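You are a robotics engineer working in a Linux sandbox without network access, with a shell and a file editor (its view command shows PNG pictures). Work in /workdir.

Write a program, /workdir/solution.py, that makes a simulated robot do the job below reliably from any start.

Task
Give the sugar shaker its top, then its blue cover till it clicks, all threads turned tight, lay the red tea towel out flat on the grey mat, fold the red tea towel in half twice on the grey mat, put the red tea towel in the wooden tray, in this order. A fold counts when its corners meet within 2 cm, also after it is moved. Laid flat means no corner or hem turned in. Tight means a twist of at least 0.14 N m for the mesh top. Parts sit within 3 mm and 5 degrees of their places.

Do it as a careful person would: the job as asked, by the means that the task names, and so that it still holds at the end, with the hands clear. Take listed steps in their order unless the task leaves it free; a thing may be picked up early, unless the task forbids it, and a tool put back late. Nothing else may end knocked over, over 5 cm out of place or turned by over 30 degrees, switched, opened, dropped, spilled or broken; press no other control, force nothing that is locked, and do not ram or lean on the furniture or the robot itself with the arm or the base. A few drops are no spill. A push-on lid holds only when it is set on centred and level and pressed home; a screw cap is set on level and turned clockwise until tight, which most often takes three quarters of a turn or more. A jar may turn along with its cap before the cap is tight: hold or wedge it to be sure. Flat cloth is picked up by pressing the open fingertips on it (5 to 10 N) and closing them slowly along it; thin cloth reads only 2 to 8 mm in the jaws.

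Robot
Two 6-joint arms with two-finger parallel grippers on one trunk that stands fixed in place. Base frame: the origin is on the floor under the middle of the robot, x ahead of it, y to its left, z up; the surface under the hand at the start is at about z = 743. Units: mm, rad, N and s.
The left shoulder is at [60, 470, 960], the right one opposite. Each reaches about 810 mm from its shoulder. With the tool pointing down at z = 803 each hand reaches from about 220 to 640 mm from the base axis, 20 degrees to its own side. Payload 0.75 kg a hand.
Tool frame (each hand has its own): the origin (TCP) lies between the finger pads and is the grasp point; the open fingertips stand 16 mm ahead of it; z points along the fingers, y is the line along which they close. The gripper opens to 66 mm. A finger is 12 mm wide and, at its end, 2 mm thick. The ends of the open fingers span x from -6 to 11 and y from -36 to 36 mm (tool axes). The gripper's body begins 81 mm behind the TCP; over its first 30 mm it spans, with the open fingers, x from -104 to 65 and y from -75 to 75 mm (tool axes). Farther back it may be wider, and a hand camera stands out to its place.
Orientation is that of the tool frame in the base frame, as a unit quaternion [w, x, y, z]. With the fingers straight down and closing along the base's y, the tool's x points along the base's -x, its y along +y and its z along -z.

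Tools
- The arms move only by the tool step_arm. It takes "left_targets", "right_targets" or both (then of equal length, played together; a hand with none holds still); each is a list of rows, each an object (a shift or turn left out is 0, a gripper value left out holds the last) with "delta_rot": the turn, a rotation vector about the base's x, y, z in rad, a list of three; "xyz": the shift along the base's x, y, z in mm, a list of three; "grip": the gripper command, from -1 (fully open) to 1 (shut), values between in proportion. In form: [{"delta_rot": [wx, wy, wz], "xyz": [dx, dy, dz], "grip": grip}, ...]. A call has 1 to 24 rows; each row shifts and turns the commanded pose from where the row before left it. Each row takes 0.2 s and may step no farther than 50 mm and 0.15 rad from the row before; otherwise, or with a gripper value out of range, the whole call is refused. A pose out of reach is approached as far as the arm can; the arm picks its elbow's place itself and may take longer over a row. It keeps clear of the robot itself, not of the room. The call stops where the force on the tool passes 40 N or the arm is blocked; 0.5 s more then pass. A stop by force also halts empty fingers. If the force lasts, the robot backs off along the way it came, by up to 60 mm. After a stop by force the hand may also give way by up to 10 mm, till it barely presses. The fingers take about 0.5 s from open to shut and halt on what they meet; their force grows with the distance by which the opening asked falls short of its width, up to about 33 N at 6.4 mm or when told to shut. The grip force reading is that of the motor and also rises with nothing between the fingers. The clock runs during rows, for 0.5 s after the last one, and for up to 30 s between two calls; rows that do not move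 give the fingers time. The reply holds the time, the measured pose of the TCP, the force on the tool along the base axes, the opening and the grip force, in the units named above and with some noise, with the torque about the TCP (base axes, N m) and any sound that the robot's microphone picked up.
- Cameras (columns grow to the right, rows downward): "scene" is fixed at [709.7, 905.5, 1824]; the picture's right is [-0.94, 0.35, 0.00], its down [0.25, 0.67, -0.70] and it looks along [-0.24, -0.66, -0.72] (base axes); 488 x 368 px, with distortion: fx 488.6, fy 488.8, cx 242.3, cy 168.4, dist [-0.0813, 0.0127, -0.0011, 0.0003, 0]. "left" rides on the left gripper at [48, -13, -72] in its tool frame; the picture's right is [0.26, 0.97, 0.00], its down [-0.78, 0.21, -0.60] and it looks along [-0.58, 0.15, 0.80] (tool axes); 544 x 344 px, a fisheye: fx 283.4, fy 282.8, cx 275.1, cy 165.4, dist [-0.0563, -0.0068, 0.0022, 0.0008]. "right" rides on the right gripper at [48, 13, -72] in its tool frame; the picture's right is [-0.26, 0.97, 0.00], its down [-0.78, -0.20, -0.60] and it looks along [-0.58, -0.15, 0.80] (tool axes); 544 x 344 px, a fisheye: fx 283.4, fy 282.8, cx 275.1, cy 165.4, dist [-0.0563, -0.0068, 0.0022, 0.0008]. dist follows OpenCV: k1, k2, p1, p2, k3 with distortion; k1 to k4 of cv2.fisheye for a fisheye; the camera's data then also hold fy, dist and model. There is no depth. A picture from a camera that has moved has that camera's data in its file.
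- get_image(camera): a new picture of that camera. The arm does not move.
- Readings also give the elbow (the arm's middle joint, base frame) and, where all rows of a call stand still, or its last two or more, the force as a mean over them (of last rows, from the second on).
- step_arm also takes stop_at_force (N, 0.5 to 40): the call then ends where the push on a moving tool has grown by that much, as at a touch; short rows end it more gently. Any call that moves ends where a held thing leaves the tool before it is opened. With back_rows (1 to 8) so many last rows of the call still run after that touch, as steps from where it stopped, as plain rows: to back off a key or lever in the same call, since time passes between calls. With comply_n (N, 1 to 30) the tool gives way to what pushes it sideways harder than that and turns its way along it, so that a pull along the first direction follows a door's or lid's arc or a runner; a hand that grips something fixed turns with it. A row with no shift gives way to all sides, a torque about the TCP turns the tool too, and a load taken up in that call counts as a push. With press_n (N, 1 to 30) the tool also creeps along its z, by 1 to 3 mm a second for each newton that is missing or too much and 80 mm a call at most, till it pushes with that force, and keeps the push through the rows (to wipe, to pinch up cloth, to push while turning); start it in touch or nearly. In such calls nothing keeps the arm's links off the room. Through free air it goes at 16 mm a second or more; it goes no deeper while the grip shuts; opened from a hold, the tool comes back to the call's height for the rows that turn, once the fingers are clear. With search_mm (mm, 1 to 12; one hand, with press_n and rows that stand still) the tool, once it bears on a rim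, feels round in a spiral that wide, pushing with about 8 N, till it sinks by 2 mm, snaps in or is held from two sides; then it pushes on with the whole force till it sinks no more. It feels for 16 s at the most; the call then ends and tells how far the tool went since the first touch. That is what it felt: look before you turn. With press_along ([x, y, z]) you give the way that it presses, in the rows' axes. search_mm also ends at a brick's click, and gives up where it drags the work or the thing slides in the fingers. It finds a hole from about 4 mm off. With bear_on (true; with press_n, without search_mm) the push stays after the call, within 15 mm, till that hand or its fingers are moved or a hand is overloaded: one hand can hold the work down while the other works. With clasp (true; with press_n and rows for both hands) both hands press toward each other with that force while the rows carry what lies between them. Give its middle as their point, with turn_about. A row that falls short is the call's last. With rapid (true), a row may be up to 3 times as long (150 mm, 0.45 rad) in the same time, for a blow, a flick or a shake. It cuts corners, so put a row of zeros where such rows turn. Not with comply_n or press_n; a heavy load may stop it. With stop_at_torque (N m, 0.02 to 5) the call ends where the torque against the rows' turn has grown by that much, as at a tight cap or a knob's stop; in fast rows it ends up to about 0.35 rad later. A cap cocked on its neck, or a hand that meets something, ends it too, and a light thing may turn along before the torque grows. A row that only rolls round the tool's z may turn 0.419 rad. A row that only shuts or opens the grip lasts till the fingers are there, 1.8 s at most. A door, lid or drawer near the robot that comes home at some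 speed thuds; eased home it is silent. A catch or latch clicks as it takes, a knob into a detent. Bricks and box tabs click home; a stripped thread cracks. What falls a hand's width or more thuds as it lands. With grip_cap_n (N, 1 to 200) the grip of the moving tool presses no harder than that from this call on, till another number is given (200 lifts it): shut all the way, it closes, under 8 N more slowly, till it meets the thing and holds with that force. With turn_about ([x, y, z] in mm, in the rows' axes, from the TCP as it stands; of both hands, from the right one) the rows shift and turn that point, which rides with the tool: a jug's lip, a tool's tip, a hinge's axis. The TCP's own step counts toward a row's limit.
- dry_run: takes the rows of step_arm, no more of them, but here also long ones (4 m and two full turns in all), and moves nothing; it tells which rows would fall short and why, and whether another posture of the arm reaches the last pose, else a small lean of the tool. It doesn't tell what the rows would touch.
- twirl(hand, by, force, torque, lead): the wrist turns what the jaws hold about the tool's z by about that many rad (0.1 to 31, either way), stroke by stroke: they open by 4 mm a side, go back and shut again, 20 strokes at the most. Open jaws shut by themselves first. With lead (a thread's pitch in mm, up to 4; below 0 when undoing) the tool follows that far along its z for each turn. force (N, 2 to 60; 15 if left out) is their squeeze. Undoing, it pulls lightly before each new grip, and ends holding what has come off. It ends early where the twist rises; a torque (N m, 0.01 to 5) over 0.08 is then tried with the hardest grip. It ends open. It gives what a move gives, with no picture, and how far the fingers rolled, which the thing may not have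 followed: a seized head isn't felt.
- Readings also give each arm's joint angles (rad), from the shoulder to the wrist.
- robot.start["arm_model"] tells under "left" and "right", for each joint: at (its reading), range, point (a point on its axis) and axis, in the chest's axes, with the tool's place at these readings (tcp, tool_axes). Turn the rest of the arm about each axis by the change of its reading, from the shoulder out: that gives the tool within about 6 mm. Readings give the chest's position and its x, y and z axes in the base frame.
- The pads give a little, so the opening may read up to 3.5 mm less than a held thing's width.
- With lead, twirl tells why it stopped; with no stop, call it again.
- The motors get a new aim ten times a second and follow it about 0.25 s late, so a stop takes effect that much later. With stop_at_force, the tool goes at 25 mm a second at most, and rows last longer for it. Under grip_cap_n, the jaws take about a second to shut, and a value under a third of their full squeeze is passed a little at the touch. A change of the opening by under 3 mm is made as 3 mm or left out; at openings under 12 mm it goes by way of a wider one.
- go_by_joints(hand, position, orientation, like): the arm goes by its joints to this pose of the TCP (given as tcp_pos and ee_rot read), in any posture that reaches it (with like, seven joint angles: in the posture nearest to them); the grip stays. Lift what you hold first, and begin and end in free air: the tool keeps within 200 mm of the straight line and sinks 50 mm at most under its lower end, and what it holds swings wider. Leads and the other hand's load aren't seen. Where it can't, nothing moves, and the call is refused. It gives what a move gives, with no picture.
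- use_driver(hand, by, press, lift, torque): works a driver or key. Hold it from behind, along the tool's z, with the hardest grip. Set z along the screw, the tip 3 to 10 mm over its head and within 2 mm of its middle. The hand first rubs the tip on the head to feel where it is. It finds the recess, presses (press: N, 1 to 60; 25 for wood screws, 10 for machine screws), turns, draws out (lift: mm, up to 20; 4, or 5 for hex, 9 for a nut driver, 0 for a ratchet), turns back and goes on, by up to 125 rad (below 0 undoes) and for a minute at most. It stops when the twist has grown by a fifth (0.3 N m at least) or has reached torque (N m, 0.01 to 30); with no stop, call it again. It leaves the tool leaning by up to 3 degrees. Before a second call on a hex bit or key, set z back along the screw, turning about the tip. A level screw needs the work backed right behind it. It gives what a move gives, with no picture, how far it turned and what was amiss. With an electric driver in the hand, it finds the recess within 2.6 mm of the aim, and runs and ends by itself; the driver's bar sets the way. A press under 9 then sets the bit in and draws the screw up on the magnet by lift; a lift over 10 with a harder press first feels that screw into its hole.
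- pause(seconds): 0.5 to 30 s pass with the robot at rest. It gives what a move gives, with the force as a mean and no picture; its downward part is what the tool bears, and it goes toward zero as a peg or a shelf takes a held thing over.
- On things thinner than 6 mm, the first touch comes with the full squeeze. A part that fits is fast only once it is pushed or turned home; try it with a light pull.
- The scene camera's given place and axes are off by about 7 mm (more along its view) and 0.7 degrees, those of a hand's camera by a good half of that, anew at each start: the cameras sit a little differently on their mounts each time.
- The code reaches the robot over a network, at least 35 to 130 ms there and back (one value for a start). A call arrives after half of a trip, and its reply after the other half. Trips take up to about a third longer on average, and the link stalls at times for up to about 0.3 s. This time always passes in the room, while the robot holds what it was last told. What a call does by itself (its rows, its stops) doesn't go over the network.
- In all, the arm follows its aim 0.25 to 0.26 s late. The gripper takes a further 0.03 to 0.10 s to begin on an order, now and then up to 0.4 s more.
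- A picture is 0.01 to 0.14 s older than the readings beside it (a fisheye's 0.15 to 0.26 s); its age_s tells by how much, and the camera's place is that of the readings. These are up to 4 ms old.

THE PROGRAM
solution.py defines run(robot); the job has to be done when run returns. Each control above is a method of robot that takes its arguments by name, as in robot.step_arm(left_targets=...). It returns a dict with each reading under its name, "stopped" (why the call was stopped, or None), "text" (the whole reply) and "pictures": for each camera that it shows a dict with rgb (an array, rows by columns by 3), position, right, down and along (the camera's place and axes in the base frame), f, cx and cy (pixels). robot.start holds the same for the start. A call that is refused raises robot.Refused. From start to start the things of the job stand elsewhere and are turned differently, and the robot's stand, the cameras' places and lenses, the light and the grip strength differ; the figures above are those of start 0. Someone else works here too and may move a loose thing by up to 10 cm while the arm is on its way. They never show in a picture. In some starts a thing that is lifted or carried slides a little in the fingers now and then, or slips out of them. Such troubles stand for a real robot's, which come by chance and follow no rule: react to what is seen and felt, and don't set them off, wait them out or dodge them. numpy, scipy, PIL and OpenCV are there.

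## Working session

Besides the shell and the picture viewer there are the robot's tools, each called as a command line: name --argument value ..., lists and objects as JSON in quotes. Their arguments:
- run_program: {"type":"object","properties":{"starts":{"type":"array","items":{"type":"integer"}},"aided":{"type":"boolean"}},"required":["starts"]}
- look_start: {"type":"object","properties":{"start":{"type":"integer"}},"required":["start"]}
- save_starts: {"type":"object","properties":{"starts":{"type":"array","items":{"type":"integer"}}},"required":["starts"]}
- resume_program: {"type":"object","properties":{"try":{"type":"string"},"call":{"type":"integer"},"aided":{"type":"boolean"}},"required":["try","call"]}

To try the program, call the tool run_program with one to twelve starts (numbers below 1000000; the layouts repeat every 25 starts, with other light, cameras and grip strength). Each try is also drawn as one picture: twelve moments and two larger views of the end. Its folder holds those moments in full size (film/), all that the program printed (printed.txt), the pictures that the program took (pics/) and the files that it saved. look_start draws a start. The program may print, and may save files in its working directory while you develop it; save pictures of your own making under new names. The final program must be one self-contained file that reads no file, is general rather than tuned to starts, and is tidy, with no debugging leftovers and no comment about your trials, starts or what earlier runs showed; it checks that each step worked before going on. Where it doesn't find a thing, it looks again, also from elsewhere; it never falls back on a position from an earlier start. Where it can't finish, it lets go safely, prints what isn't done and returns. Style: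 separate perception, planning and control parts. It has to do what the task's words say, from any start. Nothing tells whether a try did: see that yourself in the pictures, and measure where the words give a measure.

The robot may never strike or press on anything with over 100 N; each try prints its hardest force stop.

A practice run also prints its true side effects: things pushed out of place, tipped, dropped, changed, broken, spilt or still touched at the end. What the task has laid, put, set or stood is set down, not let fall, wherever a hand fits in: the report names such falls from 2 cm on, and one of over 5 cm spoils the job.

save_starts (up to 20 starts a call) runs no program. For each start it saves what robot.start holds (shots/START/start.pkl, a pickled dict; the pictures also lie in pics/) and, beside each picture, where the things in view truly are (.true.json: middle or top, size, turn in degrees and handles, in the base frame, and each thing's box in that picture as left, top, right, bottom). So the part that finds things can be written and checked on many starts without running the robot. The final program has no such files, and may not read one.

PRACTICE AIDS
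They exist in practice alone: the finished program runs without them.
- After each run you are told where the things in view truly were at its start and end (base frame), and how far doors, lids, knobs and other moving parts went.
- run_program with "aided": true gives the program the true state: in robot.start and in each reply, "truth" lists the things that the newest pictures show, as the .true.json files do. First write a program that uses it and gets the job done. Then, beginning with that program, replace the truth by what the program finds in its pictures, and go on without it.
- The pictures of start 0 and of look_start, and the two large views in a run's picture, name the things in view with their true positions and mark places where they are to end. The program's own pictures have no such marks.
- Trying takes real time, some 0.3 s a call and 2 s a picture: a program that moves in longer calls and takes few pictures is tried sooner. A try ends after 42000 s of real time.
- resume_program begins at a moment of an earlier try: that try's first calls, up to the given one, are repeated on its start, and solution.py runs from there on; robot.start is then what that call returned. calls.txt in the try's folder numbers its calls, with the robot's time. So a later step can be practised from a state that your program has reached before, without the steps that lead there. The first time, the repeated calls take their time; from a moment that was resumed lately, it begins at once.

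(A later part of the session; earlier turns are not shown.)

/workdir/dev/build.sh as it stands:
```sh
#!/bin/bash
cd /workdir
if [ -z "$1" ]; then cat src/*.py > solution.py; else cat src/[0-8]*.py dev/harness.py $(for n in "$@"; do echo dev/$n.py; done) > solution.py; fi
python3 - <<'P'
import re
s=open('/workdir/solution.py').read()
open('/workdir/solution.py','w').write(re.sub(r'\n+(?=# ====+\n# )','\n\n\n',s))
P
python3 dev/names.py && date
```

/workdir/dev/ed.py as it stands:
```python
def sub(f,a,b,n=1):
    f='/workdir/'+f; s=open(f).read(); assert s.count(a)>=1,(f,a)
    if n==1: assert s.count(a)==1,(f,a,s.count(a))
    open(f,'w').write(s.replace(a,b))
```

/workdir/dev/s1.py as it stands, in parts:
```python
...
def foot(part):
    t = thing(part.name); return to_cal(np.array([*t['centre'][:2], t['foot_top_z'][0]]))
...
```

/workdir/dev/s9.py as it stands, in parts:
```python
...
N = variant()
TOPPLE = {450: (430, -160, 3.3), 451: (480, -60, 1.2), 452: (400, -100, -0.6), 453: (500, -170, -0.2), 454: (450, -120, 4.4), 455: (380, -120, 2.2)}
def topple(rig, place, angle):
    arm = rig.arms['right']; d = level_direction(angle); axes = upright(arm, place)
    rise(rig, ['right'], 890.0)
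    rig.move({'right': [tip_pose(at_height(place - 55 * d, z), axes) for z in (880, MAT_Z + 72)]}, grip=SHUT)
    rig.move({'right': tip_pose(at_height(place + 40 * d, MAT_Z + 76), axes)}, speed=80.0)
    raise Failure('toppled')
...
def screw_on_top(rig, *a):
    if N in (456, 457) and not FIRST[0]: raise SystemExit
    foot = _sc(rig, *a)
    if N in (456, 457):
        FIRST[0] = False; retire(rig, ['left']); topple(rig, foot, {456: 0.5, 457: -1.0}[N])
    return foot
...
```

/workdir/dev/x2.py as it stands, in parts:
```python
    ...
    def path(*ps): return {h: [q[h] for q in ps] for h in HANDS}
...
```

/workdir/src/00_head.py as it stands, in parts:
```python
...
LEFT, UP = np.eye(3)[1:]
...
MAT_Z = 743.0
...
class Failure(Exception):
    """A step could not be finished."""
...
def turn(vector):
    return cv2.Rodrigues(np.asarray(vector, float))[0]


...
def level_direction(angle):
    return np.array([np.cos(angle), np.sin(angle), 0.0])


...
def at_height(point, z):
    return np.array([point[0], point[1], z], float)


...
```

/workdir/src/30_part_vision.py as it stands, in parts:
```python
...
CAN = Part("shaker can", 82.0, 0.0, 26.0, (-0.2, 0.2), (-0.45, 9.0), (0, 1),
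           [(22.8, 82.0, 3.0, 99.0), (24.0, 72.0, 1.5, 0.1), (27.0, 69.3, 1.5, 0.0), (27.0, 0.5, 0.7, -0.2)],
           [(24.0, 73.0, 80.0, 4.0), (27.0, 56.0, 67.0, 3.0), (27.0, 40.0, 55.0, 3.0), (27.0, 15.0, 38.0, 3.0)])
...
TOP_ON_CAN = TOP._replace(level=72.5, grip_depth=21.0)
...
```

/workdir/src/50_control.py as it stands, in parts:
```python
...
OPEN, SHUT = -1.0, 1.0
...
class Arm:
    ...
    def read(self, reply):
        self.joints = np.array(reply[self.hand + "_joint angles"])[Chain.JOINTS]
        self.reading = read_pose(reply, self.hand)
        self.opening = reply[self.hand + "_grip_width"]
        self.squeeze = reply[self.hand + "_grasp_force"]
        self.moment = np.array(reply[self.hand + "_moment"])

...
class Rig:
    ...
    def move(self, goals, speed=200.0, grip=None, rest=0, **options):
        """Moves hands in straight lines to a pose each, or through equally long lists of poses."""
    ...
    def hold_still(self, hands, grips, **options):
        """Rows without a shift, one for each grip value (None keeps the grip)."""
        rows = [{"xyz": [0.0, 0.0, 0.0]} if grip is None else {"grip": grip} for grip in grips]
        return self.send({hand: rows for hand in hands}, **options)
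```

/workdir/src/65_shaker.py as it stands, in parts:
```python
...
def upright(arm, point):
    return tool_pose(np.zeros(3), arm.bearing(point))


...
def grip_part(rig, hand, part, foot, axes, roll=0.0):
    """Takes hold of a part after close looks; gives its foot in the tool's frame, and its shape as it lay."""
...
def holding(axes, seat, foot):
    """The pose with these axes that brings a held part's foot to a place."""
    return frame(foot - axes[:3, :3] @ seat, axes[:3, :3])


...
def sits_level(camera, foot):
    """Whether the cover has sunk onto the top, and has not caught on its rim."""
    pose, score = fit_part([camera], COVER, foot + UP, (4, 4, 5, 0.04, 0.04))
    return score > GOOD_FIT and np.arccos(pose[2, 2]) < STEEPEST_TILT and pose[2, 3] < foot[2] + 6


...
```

run_program --starts '[450,451,452,453,454,455,456,457,458,459,460,1037]' --aided true

```text
start 450: the program ran to its end; ended at 114 s after 82 calls; force stops 0; side effects: none; picture: runs/143_start450/film.png
truly, at the start (base frame, mm): shaker can middle [610.0, -385.0, 781.0], turned -101.0 degrees; mesh top middle [704.0, -457.0, 750.0], turned -82.0 degrees; blue cover middle [725.0, 241.0, 746.0], turned -55.0 degrees; red tea towel middle [428.0, 341.0, 762.0], its own corners [[390.0, 315.0, 742.0], [424.0, 227.0, 741.0], [496.0, 242.0, 770.0], [512.0, 443.0, 741.0]], 26% lying open; grey mat top [443.0, -60.0, 743.0], turned -90.0 degrees; linen tray top [399.0, -454.0, 745.0], turned -86.0 degrees; tea towel middle [68.0, 948.0, 913.0], its own corners [[-46.0, 781.0, 911.0], [-41.0, 783.0, 913.0], [-42.0, 790.0, 914.0], [-42.0, 794.0, 916.0]], 26% lying open; wooden tray middle [399.0, -454.0, 752.0], turned -86.0 degrees
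truly, at the end (base frame, mm): shaker can middle [322.0, -1.0, 784.0], turned -68.0 degrees; mesh top middle [704.0, -457.0, 750.0], turned -82.0 degrees; blue cover middle [725.0, 241.0, 746.0], turned -55.0 degrees; red tea towel middle [428.0, 341.0, 762.0], its own corners [[390.0, 315.0, 742.0], [424.0, 227.0, 741.0], [496.0, 242.0, 770.0], [512.0, 443.0, 741.0]], 26% lying open; grey mat top [443.0, -60.0, 743.0], turned -90.0 degrees; linen tray top [399.0, -454.0, 745.0], turned -86.0 degrees; wooden tray middle [399.0, -454.0, 752.0], turned -86.0 degrees

start 451: the program ran to its end; ended at 107 s after 78 calls; force stops 0; side effects: none; picture: runs/143_start451/film.png
truly, at the start (base frame, mm): shaker can middle [684.0, -273.0, 781.0], turned -67.0 degrees; mesh top middle [651.0, -395.0, 750.0], turned -125.0 degrees; blue cover middle [712.0, 242.0, 746.0], turned -71.0 degrees; red tea towel middle [428.0, 441.0, 762.0], its own corners [[390.0, 415.0, 742.0], [424.0, 327.0, 741.0], [496.0, 342.0, 770.0], [512.0, 543.0, 741.0]], 26% lying open; grey mat top [443.0, 40.0, 743.0], turned -90.0 degrees; linen tray top [411.0, -356.0, 745.0], turned -89.0 degrees; tea towel middle [68.0, 1048.0, 913.0], its own corners [[-46.0, 881.0, 911.0], [-41.0, 883.0, 913.0], [-42.0, 890.0, 914.0], [-42.0, 894.0, 916.0]], 26% lying open; wooden tray middle [411.0, -356.0, 752.0], turned -89.0 degrees
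truly, at the end (base frame, mm): shaker can middle [321.0, -5.0, 784.0], turned -25.0 degrees; mesh top middle [651.0, -395.0, 750.0], turned -125.0 degrees; blue cover middle [712.0, 242.0, 746.0], turned -71.0 degrees; red tea towel middle [428.0, 441.0, 762.0], its own corners [[390.0, 415.0, 742.0], [424.0, 327.0, 741.0], [496.0, 342.0, 770.0], [512.0, 543.0, 741.0]], 26% lying open; grey mat top [443.0, 40.0, 743.0], turned -90.0 degrees; linen tray top [411.0, -356.0, 745.0], turned -89.0 degrees; wooden tray middle [411.0, -356.0, 752.0], turned -89.0 degrees

start 452: the program ran to its end; ended at 106 s after 79 calls; force stops 0; side effects: none; picture: runs/143_start452/film.png
truly, at the start (base frame, mm): shaker can middle [715.0, -313.0, 781.0], turned -80.0 degrees; mesh top middle [632.0, -449.0, 750.0], turned -73.0 degrees; blue cover middle [704.0, 203.0, 746.0], turned -128.0 degrees; red tea towel middle [428.0, 341.0, 762.0], its own corners [[390.0, 316.0, 742.0], [424.0, 228.0, 741.0], [496.0, 242.0, 770.0], [512.0, 443.0, 741.0]], 26% lying open; grey mat top [443.0, -60.0, 743.0], turned -90.0 degrees; linen tray top [414.0, -475.0, 745.0], turned -89.0 degrees; wooden tray middle [414.0, -475.0, 752.0], turned -89.0 degrees; tea towel middle [68.0, 948.0, 913.0], its own corners [[-46.0, 781.0, 911.0], [-41.0, 783.0, 913.0], [-42.0, 790.0, 914.0], [-42.0, 794.0, 916.0]], 26% lying open
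truly, at the end (base frame, mm): shaker can middle [322.0, 0.0, 784.0], turned -26.0 degrees; mesh top middle [632.0, -449.0, 750.0], turned -73.0 degrees; blue cover middle [704.0, 203.0, 746.0], turned -128.0 degrees; red tea towel middle [428.0, 341.0, 762.0], its own corners [[390.0, 316.0, 742.0], [424.0, 228.0, 741.0], [496.0, 242.0, 770.0], [512.0, 443.0, 741.0]], 26% lying open; grey mat top [443.0, -60.0, 743.0], turned -90.0 degrees; linen tray top [414.0, -475.0, 745.0], turned -89.0 degrees; wooden tray middle [414.0, -475.0, 752.0], turned -89.0 degrees

start 453: the program ran to its end; ended at 119 s after 84 calls; force stops 0; side effects: none; picture: runs/143_start453/film.png
truly, at the start (base frame, mm): shaker can middle [628.0, -389.0, 781.0], turned -90.0 degrees; mesh top middle [660.0, -480.0, 750.0], turned -121.0 degrees; blue cover middle [703.0, 241.0, 746.0], turned -70.0 degrees; red tea towel middle [428.0, 341.0, 762.0], its own corners [[390.0, 315.0, 742.0], [424.0, 227.0, 741.0], [496.0, 242.0, 770.0], [512.0, 443.0, 741.0]], 26% lying open; grey mat top [443.0, -60.0, 743.0], turned -90.0 degrees; linen tray top [422.0, -446.0, 745.0], turned -89.0 degrees; tea towel middle [68.0, 948.0, 913.0], its own corners [[-46.0, 781.0, 911.0], [-41.0, 783.0, 913.0], [-42.0, 790.0, 914.0], [-42.0, 794.0, 916.0]], 26% lying open
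truly, at the end (base frame, mm): shaker can middle [323.0, 10.0, 784.0], turned -17.0 degrees; mesh top middle [660.0, -480.0, 750.0], turned -121.0 degrees; blue cover middle [703.0, 241.0, 746.0], turned -70.0 degrees; red tea towel middle [428.0, 341.0, 762.0], its own corners [[390.0, 315.0, 742.0], [424.0, 227.0, 741.0], [496.0, 242.0, 770.0], [512.0, 443.0, 741.0]], 26% lying open; grey mat top [443.0, -60.0, 743.0], turned -90.0 degrees; linen tray top [422.0, -446.0, 745.0], turned -89.0 degrees; wooden tray middle [422.0, -446.0, 752.0], turned -89.0 degrees

start 454: the program ran to its end; ended at 131 s after 96 calls; force stops 0; side effects: none; picture: runs/143_start454/film.png
truly, at the start (base frame, mm): shaker can middle [657.0, -383.0, 781.0], turned -100.0 degrees; mesh top middle [618.0, -460.0, 750.0], turned -96.0 degrees; blue cover middle [580.0, 264.0, 746.0], turned -94.0 degrees; red tea towel middle [428.0, 341.0, 762.0], its own corners [[390.0, 316.0, 742.0], [424.0, 228.0, 741.0], [496.0, 242.0, 770.0], [512.0, 443.0, 741.0]], 26% lying open; grey mat top [443.0, -60.0, 743.0], turned -90.0 degrees; linen tray top [415.0, -472.0, 745.0], turned -92.0 degrees; tea towel middle [68.0, 948.0, 913.0], its own corners [[-46.0, 781.0, 911.0], [-41.0, 783.0, 913.0], [-42.0, 790.0, 914.0], [-42.0, 794.0, 916.0]], 26% lying open; wooden tray middle [415.0, -472.0, 752.0], turned -92.0 degrees
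truly, at the end (base frame, mm): shaker can middle [321.0, 1.0, 784.0], turned -79.0 degrees; mesh top middle [618.0, -460.0, 750.0], turned -96.0 degrees; blue cover middle [580.0, 264.0, 746.0], turned -94.0 degrees; red tea towel middle [428.0, 341.0, 762.0], its own corners [[390.0, 316.0, 742.0], [424.0, 228.0, 741.0], [496.0, 242.0, 770.0], [512.0, 443.0, 741.0]], 26% lying open; grey mat top [443.0, -60.0, 743.0], turned -90.0 degrees; linen tray top [415.0, -472.0, 745.0], turned -92.0 degrees; wooden tray middle [415.0, -472.0, 752.0], turned -92.0 degrees

start 455: the program ran to its end; ended at 135 s after 97 calls; force stops 0; side effects: none; picture: runs/143_start455/film.png
truly, at the start (base frame, mm): shaker can middle [658.0, -365.0, 781.0], turned -97.0 degrees; mesh top middle [626.0, -484.0, 750.0], turned -113.0 degrees; blue cover middle [661.0, 194.0, 746.0], turned -85.0 degrees; red tea towel middle [428.0, 341.0, 762.0], its own corners [[390.0, 315.0, 742.0], [424.0, 227.0, 741.0], [496.0, 242.0, 770.0], [512.0, 443.0, 741.0]], 26% lying open; grey mat top [443.0, -60.0, 743.0], turned -90.0 degrees; linen tray top [414.0, -457.0, 745.0], turned -94.0 degrees; tea towel middle [68.0, 948.0, 913.0], its own corners [[-46.0, 781.0, 911.0], [-41.0, 783.0, 913.0], [-42.0, 790.0, 914.0], [-42.0, 794.0, 916.0]], 26% lying open
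truly, at the end (base frame, mm): shaker can middle [322.0, 0.0, 784.0], turned -49.0 degrees; mesh top middle [626.0, -484.0, 750.0], turned -113.0 degrees; blue cover middle [661.0, 194.0, 746.0], turned -85.0 degrees; red tea towel middle [428.0, 341.0, 762.0], its own corners [[390.0, 315.0, 742.0], [424.0, 227.0, 741.0], [496.0, 242.0, 770.0], [512.0, 443.0, 741.0]], 26% lying open; grey mat top [443.0, -60.0, 743.0], turned -90.0 degrees; linen tray top [414.0, -457.0, 745.0], turned -94.0 degrees; wooden tray middle [414.0, -457.0, 752.0], turned -94.0 degrees

start 456: the program ran to its end; ended at 230 s after 163 calls; force stops 0; side effects: none; picture: runs/143_start456/film.png
truly, at the start (base frame, mm): shaker can middle [650.0, -357.0, 781.0], turned -68.0 degrees; mesh top middle [637.0, -458.0, 750.0], turned -71.0 degrees; blue cover middle [563.0, 267.0, 746.0], turned -122.0 degrees; red tea towel middle [428.0, 341.0, 762.0], its own corners [[390.0, 316.0, 742.0], [424.0, 228.0, 741.0], [496.0, 242.0, 770.0], [512.0, 443.0, 741.0]], 26% lying open; grey mat top [443.0, -60.0, 743.0], turned -90.0 degrees; linen tray top [409.0, -456.0, 745.0], turned -93.0 degrees
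truly, at the end (base frame, mm): shaker can middle [322.0, -3.0, 784.0], turned -56.0 degrees; mesh top middle [322.0, -3.0, 825.0], turned 132.0 degrees; blue cover middle [563.0, 267.0, 746.0], turned -122.0 degrees; red tea towel middle [428.0, 341.0, 762.0], its own corners [[390.0, 316.0, 742.0], [424.0, 228.0, 741.0], [496.0, 242.0, 770.0], [512.0, 443.0, 741.0]], 26% lying open; grey mat top [443.0, -60.0, 743.0], turned -90.0 degrees; linen tray top [409.0, -456.0, 745.0], turned -93.0 degrees; wooden tray middle [409.0, -456.0, 752.0], turned -93.0 degrees
EXC SystemExit()

start 457: the program ran to its end; ended at 257 s after 183 calls; force stops 0; side effects: none; picture: runs/143_start457/film.png
truly, at the start (base frame, mm): shaker can middle [717.0, -346.0, 781.0], turned -123.0 degrees; mesh top middle [654.0, -431.0, 750.0], turned -84.0 degrees; blue cover middle [570.0, 299.0, 746.0], turned -76.0 degrees; red tea towel middle [428.0, 341.0, 762.0], its own corners [[390.0, 315.0, 742.0], [424.0, 227.0, 741.0], [496.0, 242.0, 770.0], [512.0, 443.0, 741.0]], 26% lying open; grey mat top [443.0, -60.0, 743.0], turned -90.0 degrees; linen tray top [402.0, -469.0, 745.0], turned -86.0 degrees; wooden tray middle [402.0, -469.0, 752.0], turned -86.0 degrees
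truly, at the end (base frame, mm): shaker can middle [326.0, -3.0, 784.0], turned -93.0 degrees; mesh top middle [326.0, -3.0, 825.0], turned 174.0 degrees; blue cover middle [570.0, 299.0, 746.0], turned -76.0 degrees; red tea towel middle [428.0, 341.0, 762.0], its own corners [[390.0, 315.0, 742.0], [424.0, 227.0, 741.0], [496.0, 242.0, 770.0], [512.0, 443.0, 741.0]], 26% lying open; grey mat top [443.0, -60.0, 743.0], turned -90.0 degrees; linen tray top [402.0, -469.0, 745.0], turned -86.0 degrees
EXC SystemExit()

start 458: the program ran to its end; ended at 325 s after 244 calls; force stops 0; side effects: none; picture: runs/143_start458/film.png
truly, at the start (base frame, mm): shaker can middle [701.0, -293.0, 781.0], turned -64.0 degrees; mesh top middle [611.0, -383.0, 750.0], turned -90.0 degrees; blue cover middle [599.0, 270.0, 746.0], turned -71.0 degrees; red tea towel middle [428.0, 341.0, 762.0], its own corners [[390.0, 316.0, 742.0], [424.0, 228.0, 741.0], [496.0, 242.0, 770.0], [512.0, 443.0, 741.0]], 26% lying open; grey mat top [443.0, -60.0, 743.0], turned -90.0 degrees; linen tray top [403.0, -449.0, 745.0], turned -90.0 degrees; tea towel middle [68.0, 948.0, 913.0], its own corners [[-46.0, 781.0, 911.0], [-41.0, 783.0, 913.0], [-42.0, 790.0, 914.0], [-42.0, 794.0, 916.0]], 26% lying open; wooden tray middle [403.0, -449.0, 752.0], turned -90.0 degrees
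truly, at the end (base frame, mm): shaker can middle [702.0, -294.0, 781.0], turned -88.0 degrees; mesh top middle [702.0, -294.0, 822.0], turned 72.0 degrees; blue cover middle [702.0, -294.0, 831.0], turned -164.0 degrees; red tea towel middle [428.0, 341.0, 762.0], its own corners [[390.0, 316.0, 742.0], [424.0, 228.0, 741.0], [496.0, 242.0, 770.0], [512.0, 443.0, 741.0]], 26% lying open; grey mat top [443.0, -60.0, 743.0], turned -90.0 degrees; linen tray top [403.0, -449.0, 745.0], turned -90.0 degrees; wooden tray middle [403.0, -449.0, 752.0], turned -90.0 degrees

start 459: the program ran to its end; ended at 315 s after 235 calls; force stops 0; side effects: none; picture: runs/143_start459/film.png
truly, at the start (base frame, mm): shaker can middle [617.0, -393.0, 781.0], turned -74.0 degrees; mesh top middle [700.0, -420.0, 750.0], turned -77.0 degrees; blue cover middle [665.0, 281.0, 746.0], turned -110.0 degrees; red tea towel middle [428.0, 341.0, 762.0], its own corners [[390.0, 315.0, 742.0], [424.0, 227.0, 741.0], [496.0, 242.0, 770.0], [512.0, 443.0, 741.0]], 26% lying open; grey mat top [443.0, -60.0, 743.0], turned -90.0 degrees; linen tray top [403.0, -433.0, 745.0], turned -90.0 degrees
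truly, at the end (base frame, mm): shaker can middle [618.0, -393.0, 781.0], turned -101.0 degrees; mesh top middle [618.0, -393.0, 822.0], turned 81.0 degrees; blue cover middle [618.0, -393.0, 832.0], turned 146.0 degrees; red tea towel middle [428.0, 341.0, 762.0], its own corners [[390.0, 315.0, 742.0], [424.0, 227.0, 741.0], [496.0, 242.0, 770.0], [512.0, 443.0, 741.0]], 26% lying open; grey mat top [443.0, -60.0, 743.0], turned -90.0 degrees; linen tray top [403.0, -433.0, 745.0], turned -90.0 degrees; wooden tray middle [403.0, -433.0, 752.0], turned -90.0 degrees

start 460: the program ran to its end; ended at 364 s after 263 calls; force stops 0; side effects: none; picture: runs/143_start460/film.png
truly, at the start (base frame, mm): shaker can middle [689.0, -367.0, 781.0], turned -113.0 degrees; mesh top middle [706.0, -465.0, 750.0], turned -90.0 degrees; blue cover middle [607.0, 295.0, 746.0], turned -61.0 degrees; red tea towel middle [428.0, 341.0, 762.0], its own corners [[390.0, 315.0, 742.0], [424.0, 227.0, 741.0], [496.0, 242.0, 770.0], [512.0, 443.0, 741.0]], 26% lying open; grey mat top [443.0, -60.0, 743.0], turned -90.0 degrees; linen tray top [408.0, -473.0, 745.0], turned -100.0 degrees; wooden tray middle [408.0, -473.0, 752.0], turned -100.0 degrees
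truly, at the end (base frame, mm): shaker can middle [688.0, -367.0, 781.0], turned -129.0 degrees; mesh top middle [688.0, -367.0, 822.0], turned 83.0 degrees; blue cover middle [688.0, -367.0, 831.0], turned -163.0 degrees; red tea towel middle [428.0, 341.0, 762.0], its own corners [[390.0, 315.0, 742.0], [424.0, 227.0, 741.0], [496.0, 242.0, 770.0], [512.0, 443.0, 741.0]], 26% lying open; grey mat top [443.0, -60.0, 743.0], turned -90.0 degrees; linen tray top [408.0, -473.0, 745.0], turned -100.0 degrees; wooden tray middle [408.0, -473.0, 752.0], turned -100.0 degrees

start 1037: the program ran to its end; ended at 281 s after 195 calls; force stops 0; side effects: none; picture: runs/143_start1037/film.png
truly, at the start (base frame, mm): shaker can middle [699.0, -238.0, 781.0], turned -120.0 degrees; mesh top middle [630.0, -412.0, 750.0], turned -67.0 degrees; blue cover middle [736.0, 317.0, 746.0], turned -56.0 degrees; red tea towel middle [428.0, 441.0, 762.0], its own corners [[390.0, 416.0, 742.0], [424.0, 328.0, 741.0], [496.0, 342.0, 770.0], [512.0, 543.0, 741.0]], 26% lying open; grey mat top [443.0, 40.0, 743.0], turned -90.0 degrees; linen tray top [407.0, -376.0, 745.0], turned -85.0 degrees; wooden tray middle [407.0, -376.0, 752.0], turned -85.0 degrees
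truly, at the end (base frame, mm): shaker can middle [700.0, -235.0, 781.0], turned -95.0 degrees; mesh top middle [700.0, -235.0, 822.0], turned 152.0 degrees; blue cover middle [700.0, -235.0, 832.0], turned -64.0 degrees; red tea towel middle [428.0, 441.0, 762.0], its own corners [[390.0, 416.0, 742.0], [424.0, 328.0, 741.0], [496.0, 342.0, 770.0], [512.0, 543.0, 741.0]], 26% lying open; grey mat top [443.0, 40.0, 743.0], turned -90.0 degrees; linen tray top [407.0, -376.0, 745.0], turned -85.0 degrees; wooden tray middle [407.0, -376.0, 752.0], turned -85.0 degrees
```

```bash
cd /workdir/runs; for d in 143_*; do echo "== $d"; grep -E ">>|rescue_shaker" $d/log.txt | sed -E 's/ \| towel own.*//' | cut -c1-210 | grep -v "< move_part $"; done
```

```text
== 143_start1037
[112 166s] >> < screw_on_top 
[158 227s] >> < sits_level True score 0.64 tilt 0.03 dz 0.8 can [324, -5, 784] y-94 t0 | top [324, -5, 825] y152 t0 | cover [324, -5, 836] y-63 t0
[170 242s] >> < click_on_cover 
[193 277s] >> < assemble_shaker 
== 143_start450
[50 69s] >> PRINT Setback: toppled
[55 75s] look 6 right rescue_shaker can [333, -144, 784] y-79 t0 | top [704, -457, 750] y-82 t0 | cover [725, 241, 746] y-55 t0
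[57 78s] look 7 right rescue_shaker can [333, -144, 784] y-79 t0 | top [704, -457, 750] y-82 t0 | cover [725, 241, 746] y-55 t0
[57 78s] >> < rescue_shaker 
== 143_start451
[50 69s] >> PRINT Setback: toppled
[55 74s] look 6 right rescue_shaker can [489, -34, 784] y-40 t0 | top [651, -395, 750] y-125 t0 | cover [712, 242, 746] y-71 t0
[57 76s] look 7 right rescue_shaker can [489, -34, 784] y-40 t0 | top [651, -395, 750] y-125 t0 | cover [712, 242, 746] y-71 t0
[57 76s] >> < rescue_shaker 
== 143_start452
[52 70s] >> PRINT Setback: toppled
[57 75s] look 8 right rescue_shaker can [478, -161, 784] y-51 t0 | top [632, -449, 750] y-73 t0 | cover [704, 203, 746] y-128 t0
[59 77s] look 9 right rescue_shaker can [478, -161, 784] y-51 t0 | top [632, -449, 750] y-73 t0 | cover [704, 203, 746] y-128 t0
[59 77s] >> < rescue_shaker 
== 143_start453
[55 76s] >> PRINT Setback: toppled
[60 82s] look 8 right rescue_shaker can [591, -198, 784] y-51 t0 | top [660, -480, 750] y-121 t0 | cover [703, 241, 746] y-70 t0
[62 85s] look 9 right rescue_shaker can [591, -198, 784] y-51 t0 | top [660, -480, 750] y-121 t0 | cover [703, 241, 746] y-70 t0
[62 85s] >> < rescue_shaker 
== 143_start454
[38 51s] >> < move_part FAILED the shaker can is not where it was
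[38 51s] >> PRINT Setback: the shaker can is not where it was
[41 54s] look 6 right rescue_shaker can [699, -435, 781] y-115 t0 | top [618, -460, 750] y-96 t0 | cover [580, 264, 746] y-94 t0
[43 57s] look 7 right rescue_shaker can [699, -435, 781] y-115 t0 | top [618, -460, 750] y-96 t0 | cover [580, 264, 746] y-94 t0
[43 57s] >> < rescue_shaker 
[68 92s] >> PRINT Setback: toppled
[73 98s] look 13 right rescue_shaker can [441, -206, 784] y-105 t0 | top [618, -460, 750] y-96 t0 | cover [580, 264, 746] y-94 t0
[75 100s] look 14 right rescue_shaker can [441, -206, 784] y-105 t0 | top [618, -460, 750] y-96 t0 | cover [580, 264, 746] y-94 t0
[75 100s] >> < rescue_shaker 
== 143_start455
[38 53s] >> < move_part FAILED the shaker can is not where it was
[38 53s] >> PRINT Setback: the shaker can is not where it was
[41 56s] look 6 right rescue_shaker can [715, -412, 781] y-99 t0 | top [626, -484, 750] y-113 t0 | cover [661, 194, 746] y-85 t0
[43 59s] look 7 right rescue_shaker can [715, -412, 781] y-99 t0 | top [626, -484, 750] y-113 t0 | cover [661, 194, 746] y-85 t0
[43 59s] >> < rescue_shaker 
[66 94s] >> PRINT Setback: toppled
[71 99s] look 13 right rescue_shaker can [318, -44, 784] y-50 t0 | top [626, -484, 750] y-113 t0 | cover [661, 194, 746] y-85 t0
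[73 102s] look 14 right rescue_shaker can [318, -44, 784] y-50 t0 | top [626, -484, 750] y-113 t0 | cover [661, 194, 746] y-85 t0
[73 102s] >> < rescue_shaker 
== 143_start456
[127 172s] >> < screw_on_top 
[131 183s] >> PRINT Setback: toppled
== 143_start457
[38 51s] >> < move_part FAILED the shaker can is not where it was
[38 51s] >> PRINT Setback: the shaker can is not where it was
[41 55s] look 6 right rescue_shaker can [769, -423, 781] y-124 t0 | top [654, -431, 750] y-84 t0 | cover [570, 299, 746] y-76 t0
[43 57s] look 7 right rescue_shaker can [769, -423, 781] y-124 t0 | top [654, -431, 750] y-84 t0 | cover [570, 299, 746] y-76 t0
[43 57s] >> < rescue_shaker 
[152 207s] >> < screw_on_top 
[156 217s] >> PRINT Setback: toppled
== 143_start458
[126 176s] >> < screw_on_top 
[167 225s] >> < sits_level False score 0.66 tilt 0.07 dz 6.5 can [324, -7, 784] y-42 t0 | top [324, -6, 825] y119 t0 | cover [320, -2, 842] y-118 t1
[168 228s] >> < click_on_cover FAILED the blue cover did not sit level on the top
[168 228s] >> PRINT Setback: the blue cover did not sit level on the top
[205 272s] >> < sits_level True score 0.70 tilt 0.01 dz 1.0 can [324, -4, 784] y-43 t0 | top [324, -4, 825] y117 t0 | cover [324, -4, 837] y-120 t3
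[219 288s] >> < click_on_cover 
[242 321s] >> < assemble_shaker 
== 143_start459
[115 157s] >> < screw_on_top 
[157 207s] >> < sits_level False score 0.70 tilt 0.05 dz 7.8 can [323, -9, 784] y-50 t0 | top [323, -9, 825] y132 t0 | cover [328, -8, 843] y-163 t1
[158 210s] >> < click_on_cover FAILED the blue cover did not sit level on the top
[158 210s] >> PRINT Setback: the blue cover did not sit level on the top
[198 266s] >> < sits_level True score 0.70 tilt 0.04 dz 0.5 can [323, -8, 784] y-50 t0 | top [323, -8, 825] y132 t0 | cover [323, -9, 836] y-163 t0
[208 276s] >> < click_on_cover 
[233 312s] >> < assemble_shaker 
== 143_start460
[119 167s] >> < screw_on_top 
[164 222s] >> < sits_level False score 0.66 tilt 0.04 dz 7.0 can [324, -4, 784] y-70 t0 | top [324, -4, 825] y142 t0 | cover [320, -4, 842] y-104 t0
[165 225s] >> < click_on_cover FAILED the blue cover did not sit level on the top
[165 225s] >> PRINT Setback: the blue cover did not sit level on the top
[204 282s] >> < sits_level True score 0.67 tilt 0.06 dz 3.5 can [325, -2, 784] y-70 t1 | top [325, -2, 826] y142 t1 | cover [325, -1, 839] y-103 t2
[216 295s] >> < click_on_cover 
[233 319s] >> < move_part FAILED the blue cover slipped out of the fingers
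[233 319s] >> PRINT Setback: the blue cover slipped out of the fingers
[237 323s] look 48 right rescue_shaker can [321, -7, 784] y-79 t0 | top [321, -7, 825] y133 t0 | cover [321, -7, 834] y-114 t0
[239 326s] look 49 right rescue_shaker can [321, -7, 784] y-79 t0 | top [321, -7, 825] y133 t0 | cover [321, -7, 834] y-114 t0
[239 326s] >> < rescue_shaker 
[261 360s] >> < assemble_shaker 
```

```bash
cd /workdir; python3 - <<'E'
import sys; sys.path.insert(0,'dev')
from ed import sub
sub('src/65_shaker.py','pose[2, 3] < foot[2] + 6','pose[2, 3] < foot[2] + 4.5')
s=open('dev/s9.py').read()
a=s.index('def topple'); b=s.index('FIRST = ')
s=s[:a]+'''def topple(rig, place, angle, part=CAN):
    arm = rig.arms['right']; d = level_direction(angle); axes = upright(arm, place)
    seat = grip_part(rig, 'right', part, place, axes)[0] + [0, 0, part.level]
    place = at_height(place, MAT_Z)
    rig.move({'right': [holding(turn(np.cross(UP, d) * t) @ axes[:3, :3], seat, place + 27 * UP) for t in (0, 0.8)]}, speed=100.0, rest=1)
    rig.hold_still(['right'], [OPEN])
    raise Failure('toppled')
'''+s[b:]
s=s.replace('{456: 0.5, 457: -1.0}[N])','{456: 0.2, 457: -1.0}[N], TOP_ON_CAN)')
s=s.replace('455: (380, -120, 2.2)}','455: (380, -120, 2.2), 461: (660, -230, 3.6), 462: (680, -130, -1.5)}')
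open('dev/s9.py','w').write(s)
E
dev/build.sh hooks hooks2 s9
```

```text
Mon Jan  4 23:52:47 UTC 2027
```

run_program --starts '[450,451,452,453,454,455,456,457,461,462]' --aided true

```text
start 450: the program ran to its end; ended at 191 s after 121 calls; force stops 0; side effects: none; picture: runs/144_start450/film.png
truly, at the start (base frame, mm): shaker can middle [610.0, -385.0, 781.0], turned -101.0 degrees; mesh top middle [704.0, -457.0, 750.0], turned -82.0 degrees; blue cover middle [725.0, 241.0, 746.0], turned -55.0 degrees; red tea towel middle [428.0, 341.0, 762.0], its own corners [[390.0, 315.0, 742.0], [424.0, 227.0, 741.0], [496.0, 242.0, 770.0], [512.0, 443.0, 741.0]], 26% lying open; grey mat top [443.0, -60.0, 743.0], turned -90.0 degrees; linen tray top [399.0, -454.0, 745.0], turned -86.0 degrees; tea towel middle [68.0, 948.0, 913.0], its own corners [[-46.0, 781.0, 911.0], [-41.0, 783.0, 913.0], [-42.0, 790.0, 914.0], [-42.0, 794.0, 916.0]], 26% lying open; wooden tray middle [399.0, -454.0, 752.0], turned -86.0 degrees
truly, at the end (base frame, mm): shaker can middle [323.0, -2.0, 784.0], turned 159.0 degrees; mesh top middle [704.0, -457.0, 750.0], turned -82.0 degrees; blue cover middle [725.0, 241.0, 746.0], turned -55.0 degrees; red tea towel middle [428.0, 341.0, 762.0], its own corners [[390.0, 315.0, 742.0], [424.0, 227.0, 741.0], [496.0, 242.0, 770.0], [512.0, 443.0, 741.0]], 26% lying open; grey mat top [443.0, -60.0, 743.0], turned -90.0 degrees; linen tray top [399.0, -454.0, 745.0], turned -86.0 degrees; wooden tray middle [399.0, -454.0, 752.0], turned -86.0 degrees

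start 451: the program ran to its end; ended at 116 s after 84 calls; force stops 0; side effects: none; picture: runs/144_start451/film.png
truly, at the start (base frame, mm): shaker can middle [684.0, -273.0, 781.0], turned -67.0 degrees; mesh top middle [651.0, -395.0, 750.0], turned -125.0 degrees; blue cover middle [712.0, 242.0, 746.0], turned -71.0 degrees; red tea towel middle [428.0, 441.0, 762.0], its own corners [[390.0, 415.0, 742.0], [424.0, 327.0, 741.0], [496.0, 342.0, 770.0], [512.0, 543.0, 741.0]], 26% lying open; grey mat top [443.0, 40.0, 743.0], turned -90.0 degrees; linen tray top [411.0, -356.0, 745.0], turned -89.0 degrees; tea towel middle [68.0, 1048.0, 913.0], its own corners [[-46.0, 881.0, 911.0], [-41.0, 883.0, 913.0], [-42.0, 890.0, 914.0], [-42.0, 894.0, 916.0]], 26% lying open; wooden tray middle [411.0, -356.0, 752.0], turned -89.0 degrees
truly, at the end (base frame, mm): shaker can middle [318.0, -10.0, 784.0], turned -29.0 degrees; mesh top middle [651.0, -395.0, 750.0], turned -125.0 degrees; blue cover middle [712.0, 242.0, 746.0], turned -71.0 degrees; red tea towel middle [428.0, 441.0, 762.0], its own corners [[390.0, 415.0, 742.0], [424.0, 327.0, 741.0], [496.0, 342.0, 770.0], [512.0, 543.0, 741.0]], 26% lying open; grey mat top [443.0, 40.0, 743.0], turned -90.0 degrees; linen tray top [411.0, -356.0, 745.0], turned -89.0 degrees; wooden tray middle [411.0, -356.0, 752.0], turned -89.0 degrees

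start 452: the program ran to its end; ended at 421 s after 212 calls; force stops 0; side effects: none; picture: runs/144_start452/film.png
truly, at the start (base frame, mm): shaker can middle [715.0, -313.0, 781.0], turned -80.0 degrees; mesh top middle [632.0, -449.0, 750.0], turned -73.0 degrees; blue cover middle [704.0, 203.0, 746.0], turned -128.0 degrees; red tea towel middle [428.0, 341.0, 762.0], its own corners [[390.0, 316.0, 742.0], [424.0, 228.0, 741.0], [496.0, 242.0, 770.0], [512.0, 443.0, 741.0]], 26% lying open; grey mat top [443.0, -60.0, 743.0], turned -90.0 degrees; linen tray top [414.0, -475.0, 745.0], turned -89.0 degrees; wooden tray middle [414.0, -475.0, 752.0], turned -89.0 degrees; tea towel middle [68.0, 948.0, 913.0], its own corners [[-46.0, 781.0, 911.0], [-41.0, 783.0, 913.0], [-42.0, 790.0, 914.0], [-42.0, 794.0, 916.0]], 26% lying open
truly, at the end (base frame, mm): shaker can middle [452.0, -134.0, 770.0], turned -124.0 degrees; mesh top middle [632.0, -449.0, 750.0], turned -73.0 degrees; blue cover middle [704.0, 203.0, 746.0], turned -128.0 degrees; red tea towel middle [428.0, 341.0, 762.0], its own corners [[390.0, 316.0, 742.0], [424.0, 228.0, 741.0], [496.0, 242.0, 770.0], [512.0, 443.0, 741.0]], 26% lying open; grey mat top [443.0, -60.0, 743.0], turned -90.0 degrees; linen tray top [414.0, -475.0, 745.0], turned -89.0 degrees; wooden tray middle [414.0, -475.0, 752.0], turned -89.0 degrees
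EXC KeyboardInterrupt('time')

start 453: the program ran to its end; ended at 219 s after 135 calls; force stops 0; side effects: none; picture: runs/144_start453/film.png
truly, at the start (base frame, mm): shaker can middle [628.0, -389.0, 781.0], turned -90.0 degrees; mesh top middle [660.0, -480.0, 750.0], turned -121.0 degrees; blue cover middle [703.0, 241.0, 746.0], turned -70.0 degrees; red tea towel middle [428.0, 341.0, 762.0], its own corners [[390.0, 315.0, 742.0], [424.0, 227.0, 741.0], [496.0, 242.0, 770.0], [512.0, 443.0, 741.0]], 26% lying open; grey mat top [443.0, -60.0, 743.0], turned -90.0 degrees; linen tray top [422.0, -446.0, 745.0], turned -89.0 degrees; tea towel middle [68.0, 948.0, 913.0], its own corners [[-46.0, 781.0, 911.0], [-41.0, 783.0, 913.0], [-42.0, 790.0, 914.0], [-42.0, 794.0, 916.0]], 26% lying open
truly, at the end (base frame, mm): shaker can middle [322.0, 3.0, 784.0], turned 52.0 degrees; mesh top middle [660.0, -480.0, 750.0], turned -121.0 degrees; blue cover middle [703.0, 241.0, 746.0], turned -70.0 degrees; red tea towel middle [428.0, 341.0, 762.0], its own corners [[390.0, 315.0, 742.0], [424.0, 227.0, 741.0], [496.0, 242.0, 770.0], [512.0, 443.0, 741.0]], 26% lying open; grey mat top [443.0, -60.0, 743.0], turned -90.0 degrees; linen tray top [422.0, -446.0, 745.0], turned -89.0 degrees; wooden tray middle [422.0, -446.0, 752.0], turned -89.0 degrees

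start 454: the program ran to its end; ended at 184 s after 112 calls; force stops 0; side effects: none; picture: runs/144_start454/film.png
truly, at the start (base frame, mm): shaker can middle [657.0, -383.0, 781.0], turned -100.0 degrees; mesh top middle [618.0, -460.0, 750.0], turned -96.0 degrees; blue cover middle [580.0, 264.0, 746.0], turned -94.0 degrees; red tea towel middle [428.0, 341.0, 762.0], its own corners [[390.0, 316.0, 742.0], [424.0, 228.0, 741.0], [496.0, 242.0, 770.0], [512.0, 443.0, 741.0]], 26% lying open; grey mat top [443.0, -60.0, 743.0], turned -90.0 degrees; linen tray top [415.0, -472.0, 745.0], turned -92.0 degrees; tea towel middle [68.0, 948.0, 913.0], its own corners [[-46.0, 781.0, 911.0], [-41.0, 783.0, 913.0], [-42.0, 790.0, 914.0], [-42.0, 794.0, 916.0]], 26% lying open; wooden tray middle [415.0, -472.0, 752.0], turned -92.0 degrees
truly, at the end (base frame, mm): shaker can middle [323.0, 1.0, 784.0], turned -101.0 degrees; mesh top middle [618.0, -460.0, 750.0], turned -96.0 degrees; blue cover middle [580.0, 264.0, 746.0], turned -94.0 degrees; red tea towel middle [428.0, 341.0, 762.0], its own corners [[390.0, 316.0, 742.0], [424.0, 228.0, 741.0], [496.0, 242.0, 770.0], [512.0, 443.0, 741.0]], 26% lying open; grey mat top [443.0, -60.0, 743.0], turned -90.0 degrees; linen tray top [415.0, -472.0, 745.0], turned -92.0 degrees; wooden tray middle [415.0, -472.0, 752.0], turned -92.0 degrees

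start 455: the program ran to its end; ended at 424 s after 222 calls; force stops 0; side effects: none; picture: runs/144_start455/film.png
truly, at the start (base frame, mm): shaker can middle [658.0, -365.0, 781.0], turned -97.0 degrees; mesh top middle [626.0, -484.0, 750.0], turned -113.0 degrees; blue cover middle [661.0, 194.0, 746.0], turned -85.0 degrees; red tea towel middle [428.0, 341.0, 762.0], its own corners [[390.0, 315.0, 742.0], [424.0, 227.0, 741.0], [496.0, 242.0, 770.0], [512.0, 443.0, 741.0]], 26% lying open; grey mat top [443.0, -60.0, 743.0], turned -90.0 degrees; linen tray top [414.0, -457.0, 745.0], turned -94.0 degrees; tea towel middle [68.0, 948.0, 913.0], its own corners [[-46.0, 781.0, 911.0], [-41.0, 783.0, 913.0], [-42.0, 790.0, 914.0], [-42.0, 794.0, 916.0]], 26% lying open
truly, at the end (base frame, mm): shaker can middle [401.0, -47.0, 770.0], turned 20.0 degrees; mesh top middle [626.0, -484.0, 750.0], turned -113.0 degrees; blue cover middle [661.0, 194.0, 746.0], turned -85.0 degrees; red tea towel middle [428.0, 341.0, 762.0], its own corners [[390.0, 315.0, 742.0], [424.0, 227.0, 741.0], [496.0, 242.0, 770.0], [512.0, 443.0, 741.0]], 26% lying open; grey mat top [443.0, -60.0, 743.0], turned -90.0 degrees; linen tray top [414.0, -457.0, 745.0], turned -94.0 degrees; wooden tray middle [414.0, -457.0, 752.0], turned -94.0 degrees
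EXC KeyboardInterrupt('time')

start 456: the program ran to its end; ended at 421 s after 258 calls; force stops 0; side effects: shaker top is still touched; picture: runs/144_start456/film.png
truly, at the start (base frame, mm): shaker can middle [650.0, -357.0, 781.0], turned -68.0 degrees; mesh top middle [637.0, -458.0, 750.0], turned -71.0 degrees; blue cover middle [563.0, 267.0, 746.0], turned -122.0 degrees; red tea towel middle [428.0, 341.0, 762.0], its own corners [[390.0, 316.0, 742.0], [424.0, 228.0, 741.0], [496.0, 242.0, 770.0], [512.0, 443.0, 741.0]], 26% lying open; grey mat top [443.0, -60.0, 743.0], turned -90.0 degrees; linen tray top [409.0, -456.0, 745.0], turned -93.0 degrees
truly, at the end (base frame, mm): shaker can middle [214.0, -72.0, 779.0], turned -41.0 degrees; mesh top middle [201.0, -72.0, 818.0], turned 140.0 degrees; blue cover middle [563.0, 267.0, 746.0], turned -122.0 degrees; red tea towel middle [428.0, 341.0, 762.0], its own corners [[390.0, 316.0, 742.0], [424.0, 228.0, 741.0], [496.0, 242.0, 770.0], [512.0, 443.0, 741.0]], 26% lying open; grey mat top [443.0, -60.0, 743.0], turned -90.0 degrees; linen tray top [409.0, -456.0, 745.0], turned -93.0 degrees; wooden tray middle [409.0, -456.0, 752.0], turned -93.0 degrees
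EXC KeyboardInterrupt('time')

start 457: the program ran to its end; ended at 422 s after 241 calls; force stops 0; side effects: shaker can on the floor; shaker top on the floor; picture: runs/144_start457/film.png
truly, at the start (base frame, mm): shaker can middle [717.0, -346.0, 781.0], turned -123.0 degrees; mesh top middle [654.0, -431.0, 750.0], turned -84.0 degrees; blue cover middle [570.0, 299.0, 746.0], turned -76.0 degrees; red tea towel middle [428.0, 341.0, 762.0], its own corners [[390.0, 315.0, 742.0], [424.0, 227.0, 741.0], [496.0, 242.0, 770.0], [512.0, 443.0, 741.0]], 26% lying open; grey mat top [443.0, -60.0, 743.0], turned -90.0 degrees; linen tray top [402.0, -469.0, 745.0], turned -86.0 degrees; wooden tray middle [402.0, -469.0, 752.0], turned -86.0 degrees
truly, at the end (base frame, mm): blue cover middle [570.0, 299.0, 746.0], turned -76.0 degrees; red tea towel middle [428.0, 341.0, 762.0], its own corners [[390.0, 315.0, 742.0], [424.0, 227.0, 741.0], [496.0, 242.0, 770.0], [512.0, 443.0, 741.0]], 26% lying open; grey mat top [443.0, -60.0, 743.0], turned -90.0 degrees; linen tray top [402.0, -469.0, 745.0], turned -86.0 degrees; wooden tray middle [402.0, -469.0, 752.0], turned -86.0 degrees
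EXC KeyboardInterrupt('time')

start 461: the program ran to its end; ended at 116 s after 86 calls; force stops 0; side effects: none; picture: runs/144_start461/film.png
truly, at the start (base frame, mm): shaker can middle [625.0, -351.0, 781.0], turned -95.0 degrees; mesh top middle [605.0, -514.0, 750.0], turned -123.0 degrees; blue cover middle [568.0, 251.0, 746.0], turned -97.0 degrees; red tea towel middle [428.0, 341.0, 762.0], its own corners [[390.0, 315.0, 742.0], [424.0, 227.0, 741.0], [496.0, 242.0, 770.0], [512.0, 443.0, 741.0]], 26% lying open; grey mat top [443.0, -60.0, 743.0], turned -90.0 degrees; linen tray top [408.0, -452.0, 745.0], turned -91.0 degrees
truly, at the end (base frame, mm): shaker can middle [324.0, -1.0, 784.0], turned -47.0 degrees; mesh top middle [605.0, -514.0, 750.0], turned -123.0 degrees; blue cover middle [568.0, 251.0, 746.0], turned -97.0 degrees; red tea towel middle [428.0, 341.0, 762.0], its own corners [[390.0, 315.0, 742.0], [424.0, 227.0, 741.0], [496.0, 242.0, 770.0], [512.0, 443.0, 741.0]], 26% lying open; grey mat top [443.0, -60.0, 743.0], turned -90.0 degrees; linen tray top [408.0, -452.0, 745.0], turned -91.0 degrees; wooden tray middle [408.0, -452.0, 752.0], turned -91.0 degrees; tea towel middle [68.0, 948.0, 913.0], its own corners [[-46.0, 781.0, 911.0], [-41.0, 783.0, 913.0], [-42.0, 790.0, 914.0], [-42.0, 794.0, 916.0]], 26% lying open

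start 462: the program ran to its end; ended at 176 s after 104 calls; force stops 0; side effects: none; picture: runs/144_start462/film.png
truly, at the start (base frame, mm): shaker can middle [699.0, -238.0, 781.0], turned -120.0 degrees; mesh top middle [630.0, -412.0, 750.0], turned -67.0 degrees; blue cover middle [736.0, 317.0, 746.0], turned -56.0 degrees; red tea towel middle [428.0, 441.0, 762.0], its own corners [[390.0, 415.0, 742.0], [424.0, 327.0, 741.0], [496.0, 342.0, 770.0], [512.0, 543.0, 741.0]], 26% lying open; grey mat top [443.0, 40.0, 743.0], turned -90.0 degrees; linen tray top [407.0, -376.0, 745.0], turned -85.0 degrees; wooden tray middle [407.0, -376.0, 752.0], turned -85.0 degrees; tea towel middle [68.0, 1048.0, 913.0], its own corners [[-46.0, 881.0, 911.0], [-41.0, 883.0, 913.0], [-42.0, 890.0, 914.0], [-42.0, 894.0, 916.0]], 26% lying open
truly, at the end (base frame, mm): shaker can middle [322.0, 0.0, 784.0], turned -153.0 degrees; mesh top middle [630.0, -412.0, 750.0], turned -67.0 degrees; blue cover middle [736.0, 317.0, 746.0], turned -56.0 degrees; red tea towel middle [428.0, 441.0, 762.0], its own corners [[390.0, 415.0, 742.0], [424.0, 327.0, 741.0], [496.0, 342.0, 770.0], [512.0, 543.0, 741.0]], 26% lying open; grey mat top [443.0, 40.0, 743.0], turned -90.0 degrees; linen tray top [407.0, -376.0, 745.0], turned -85.0 degrees; wooden tray middle [407.0, -376.0, 752.0], turned -85.0 degrees
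```

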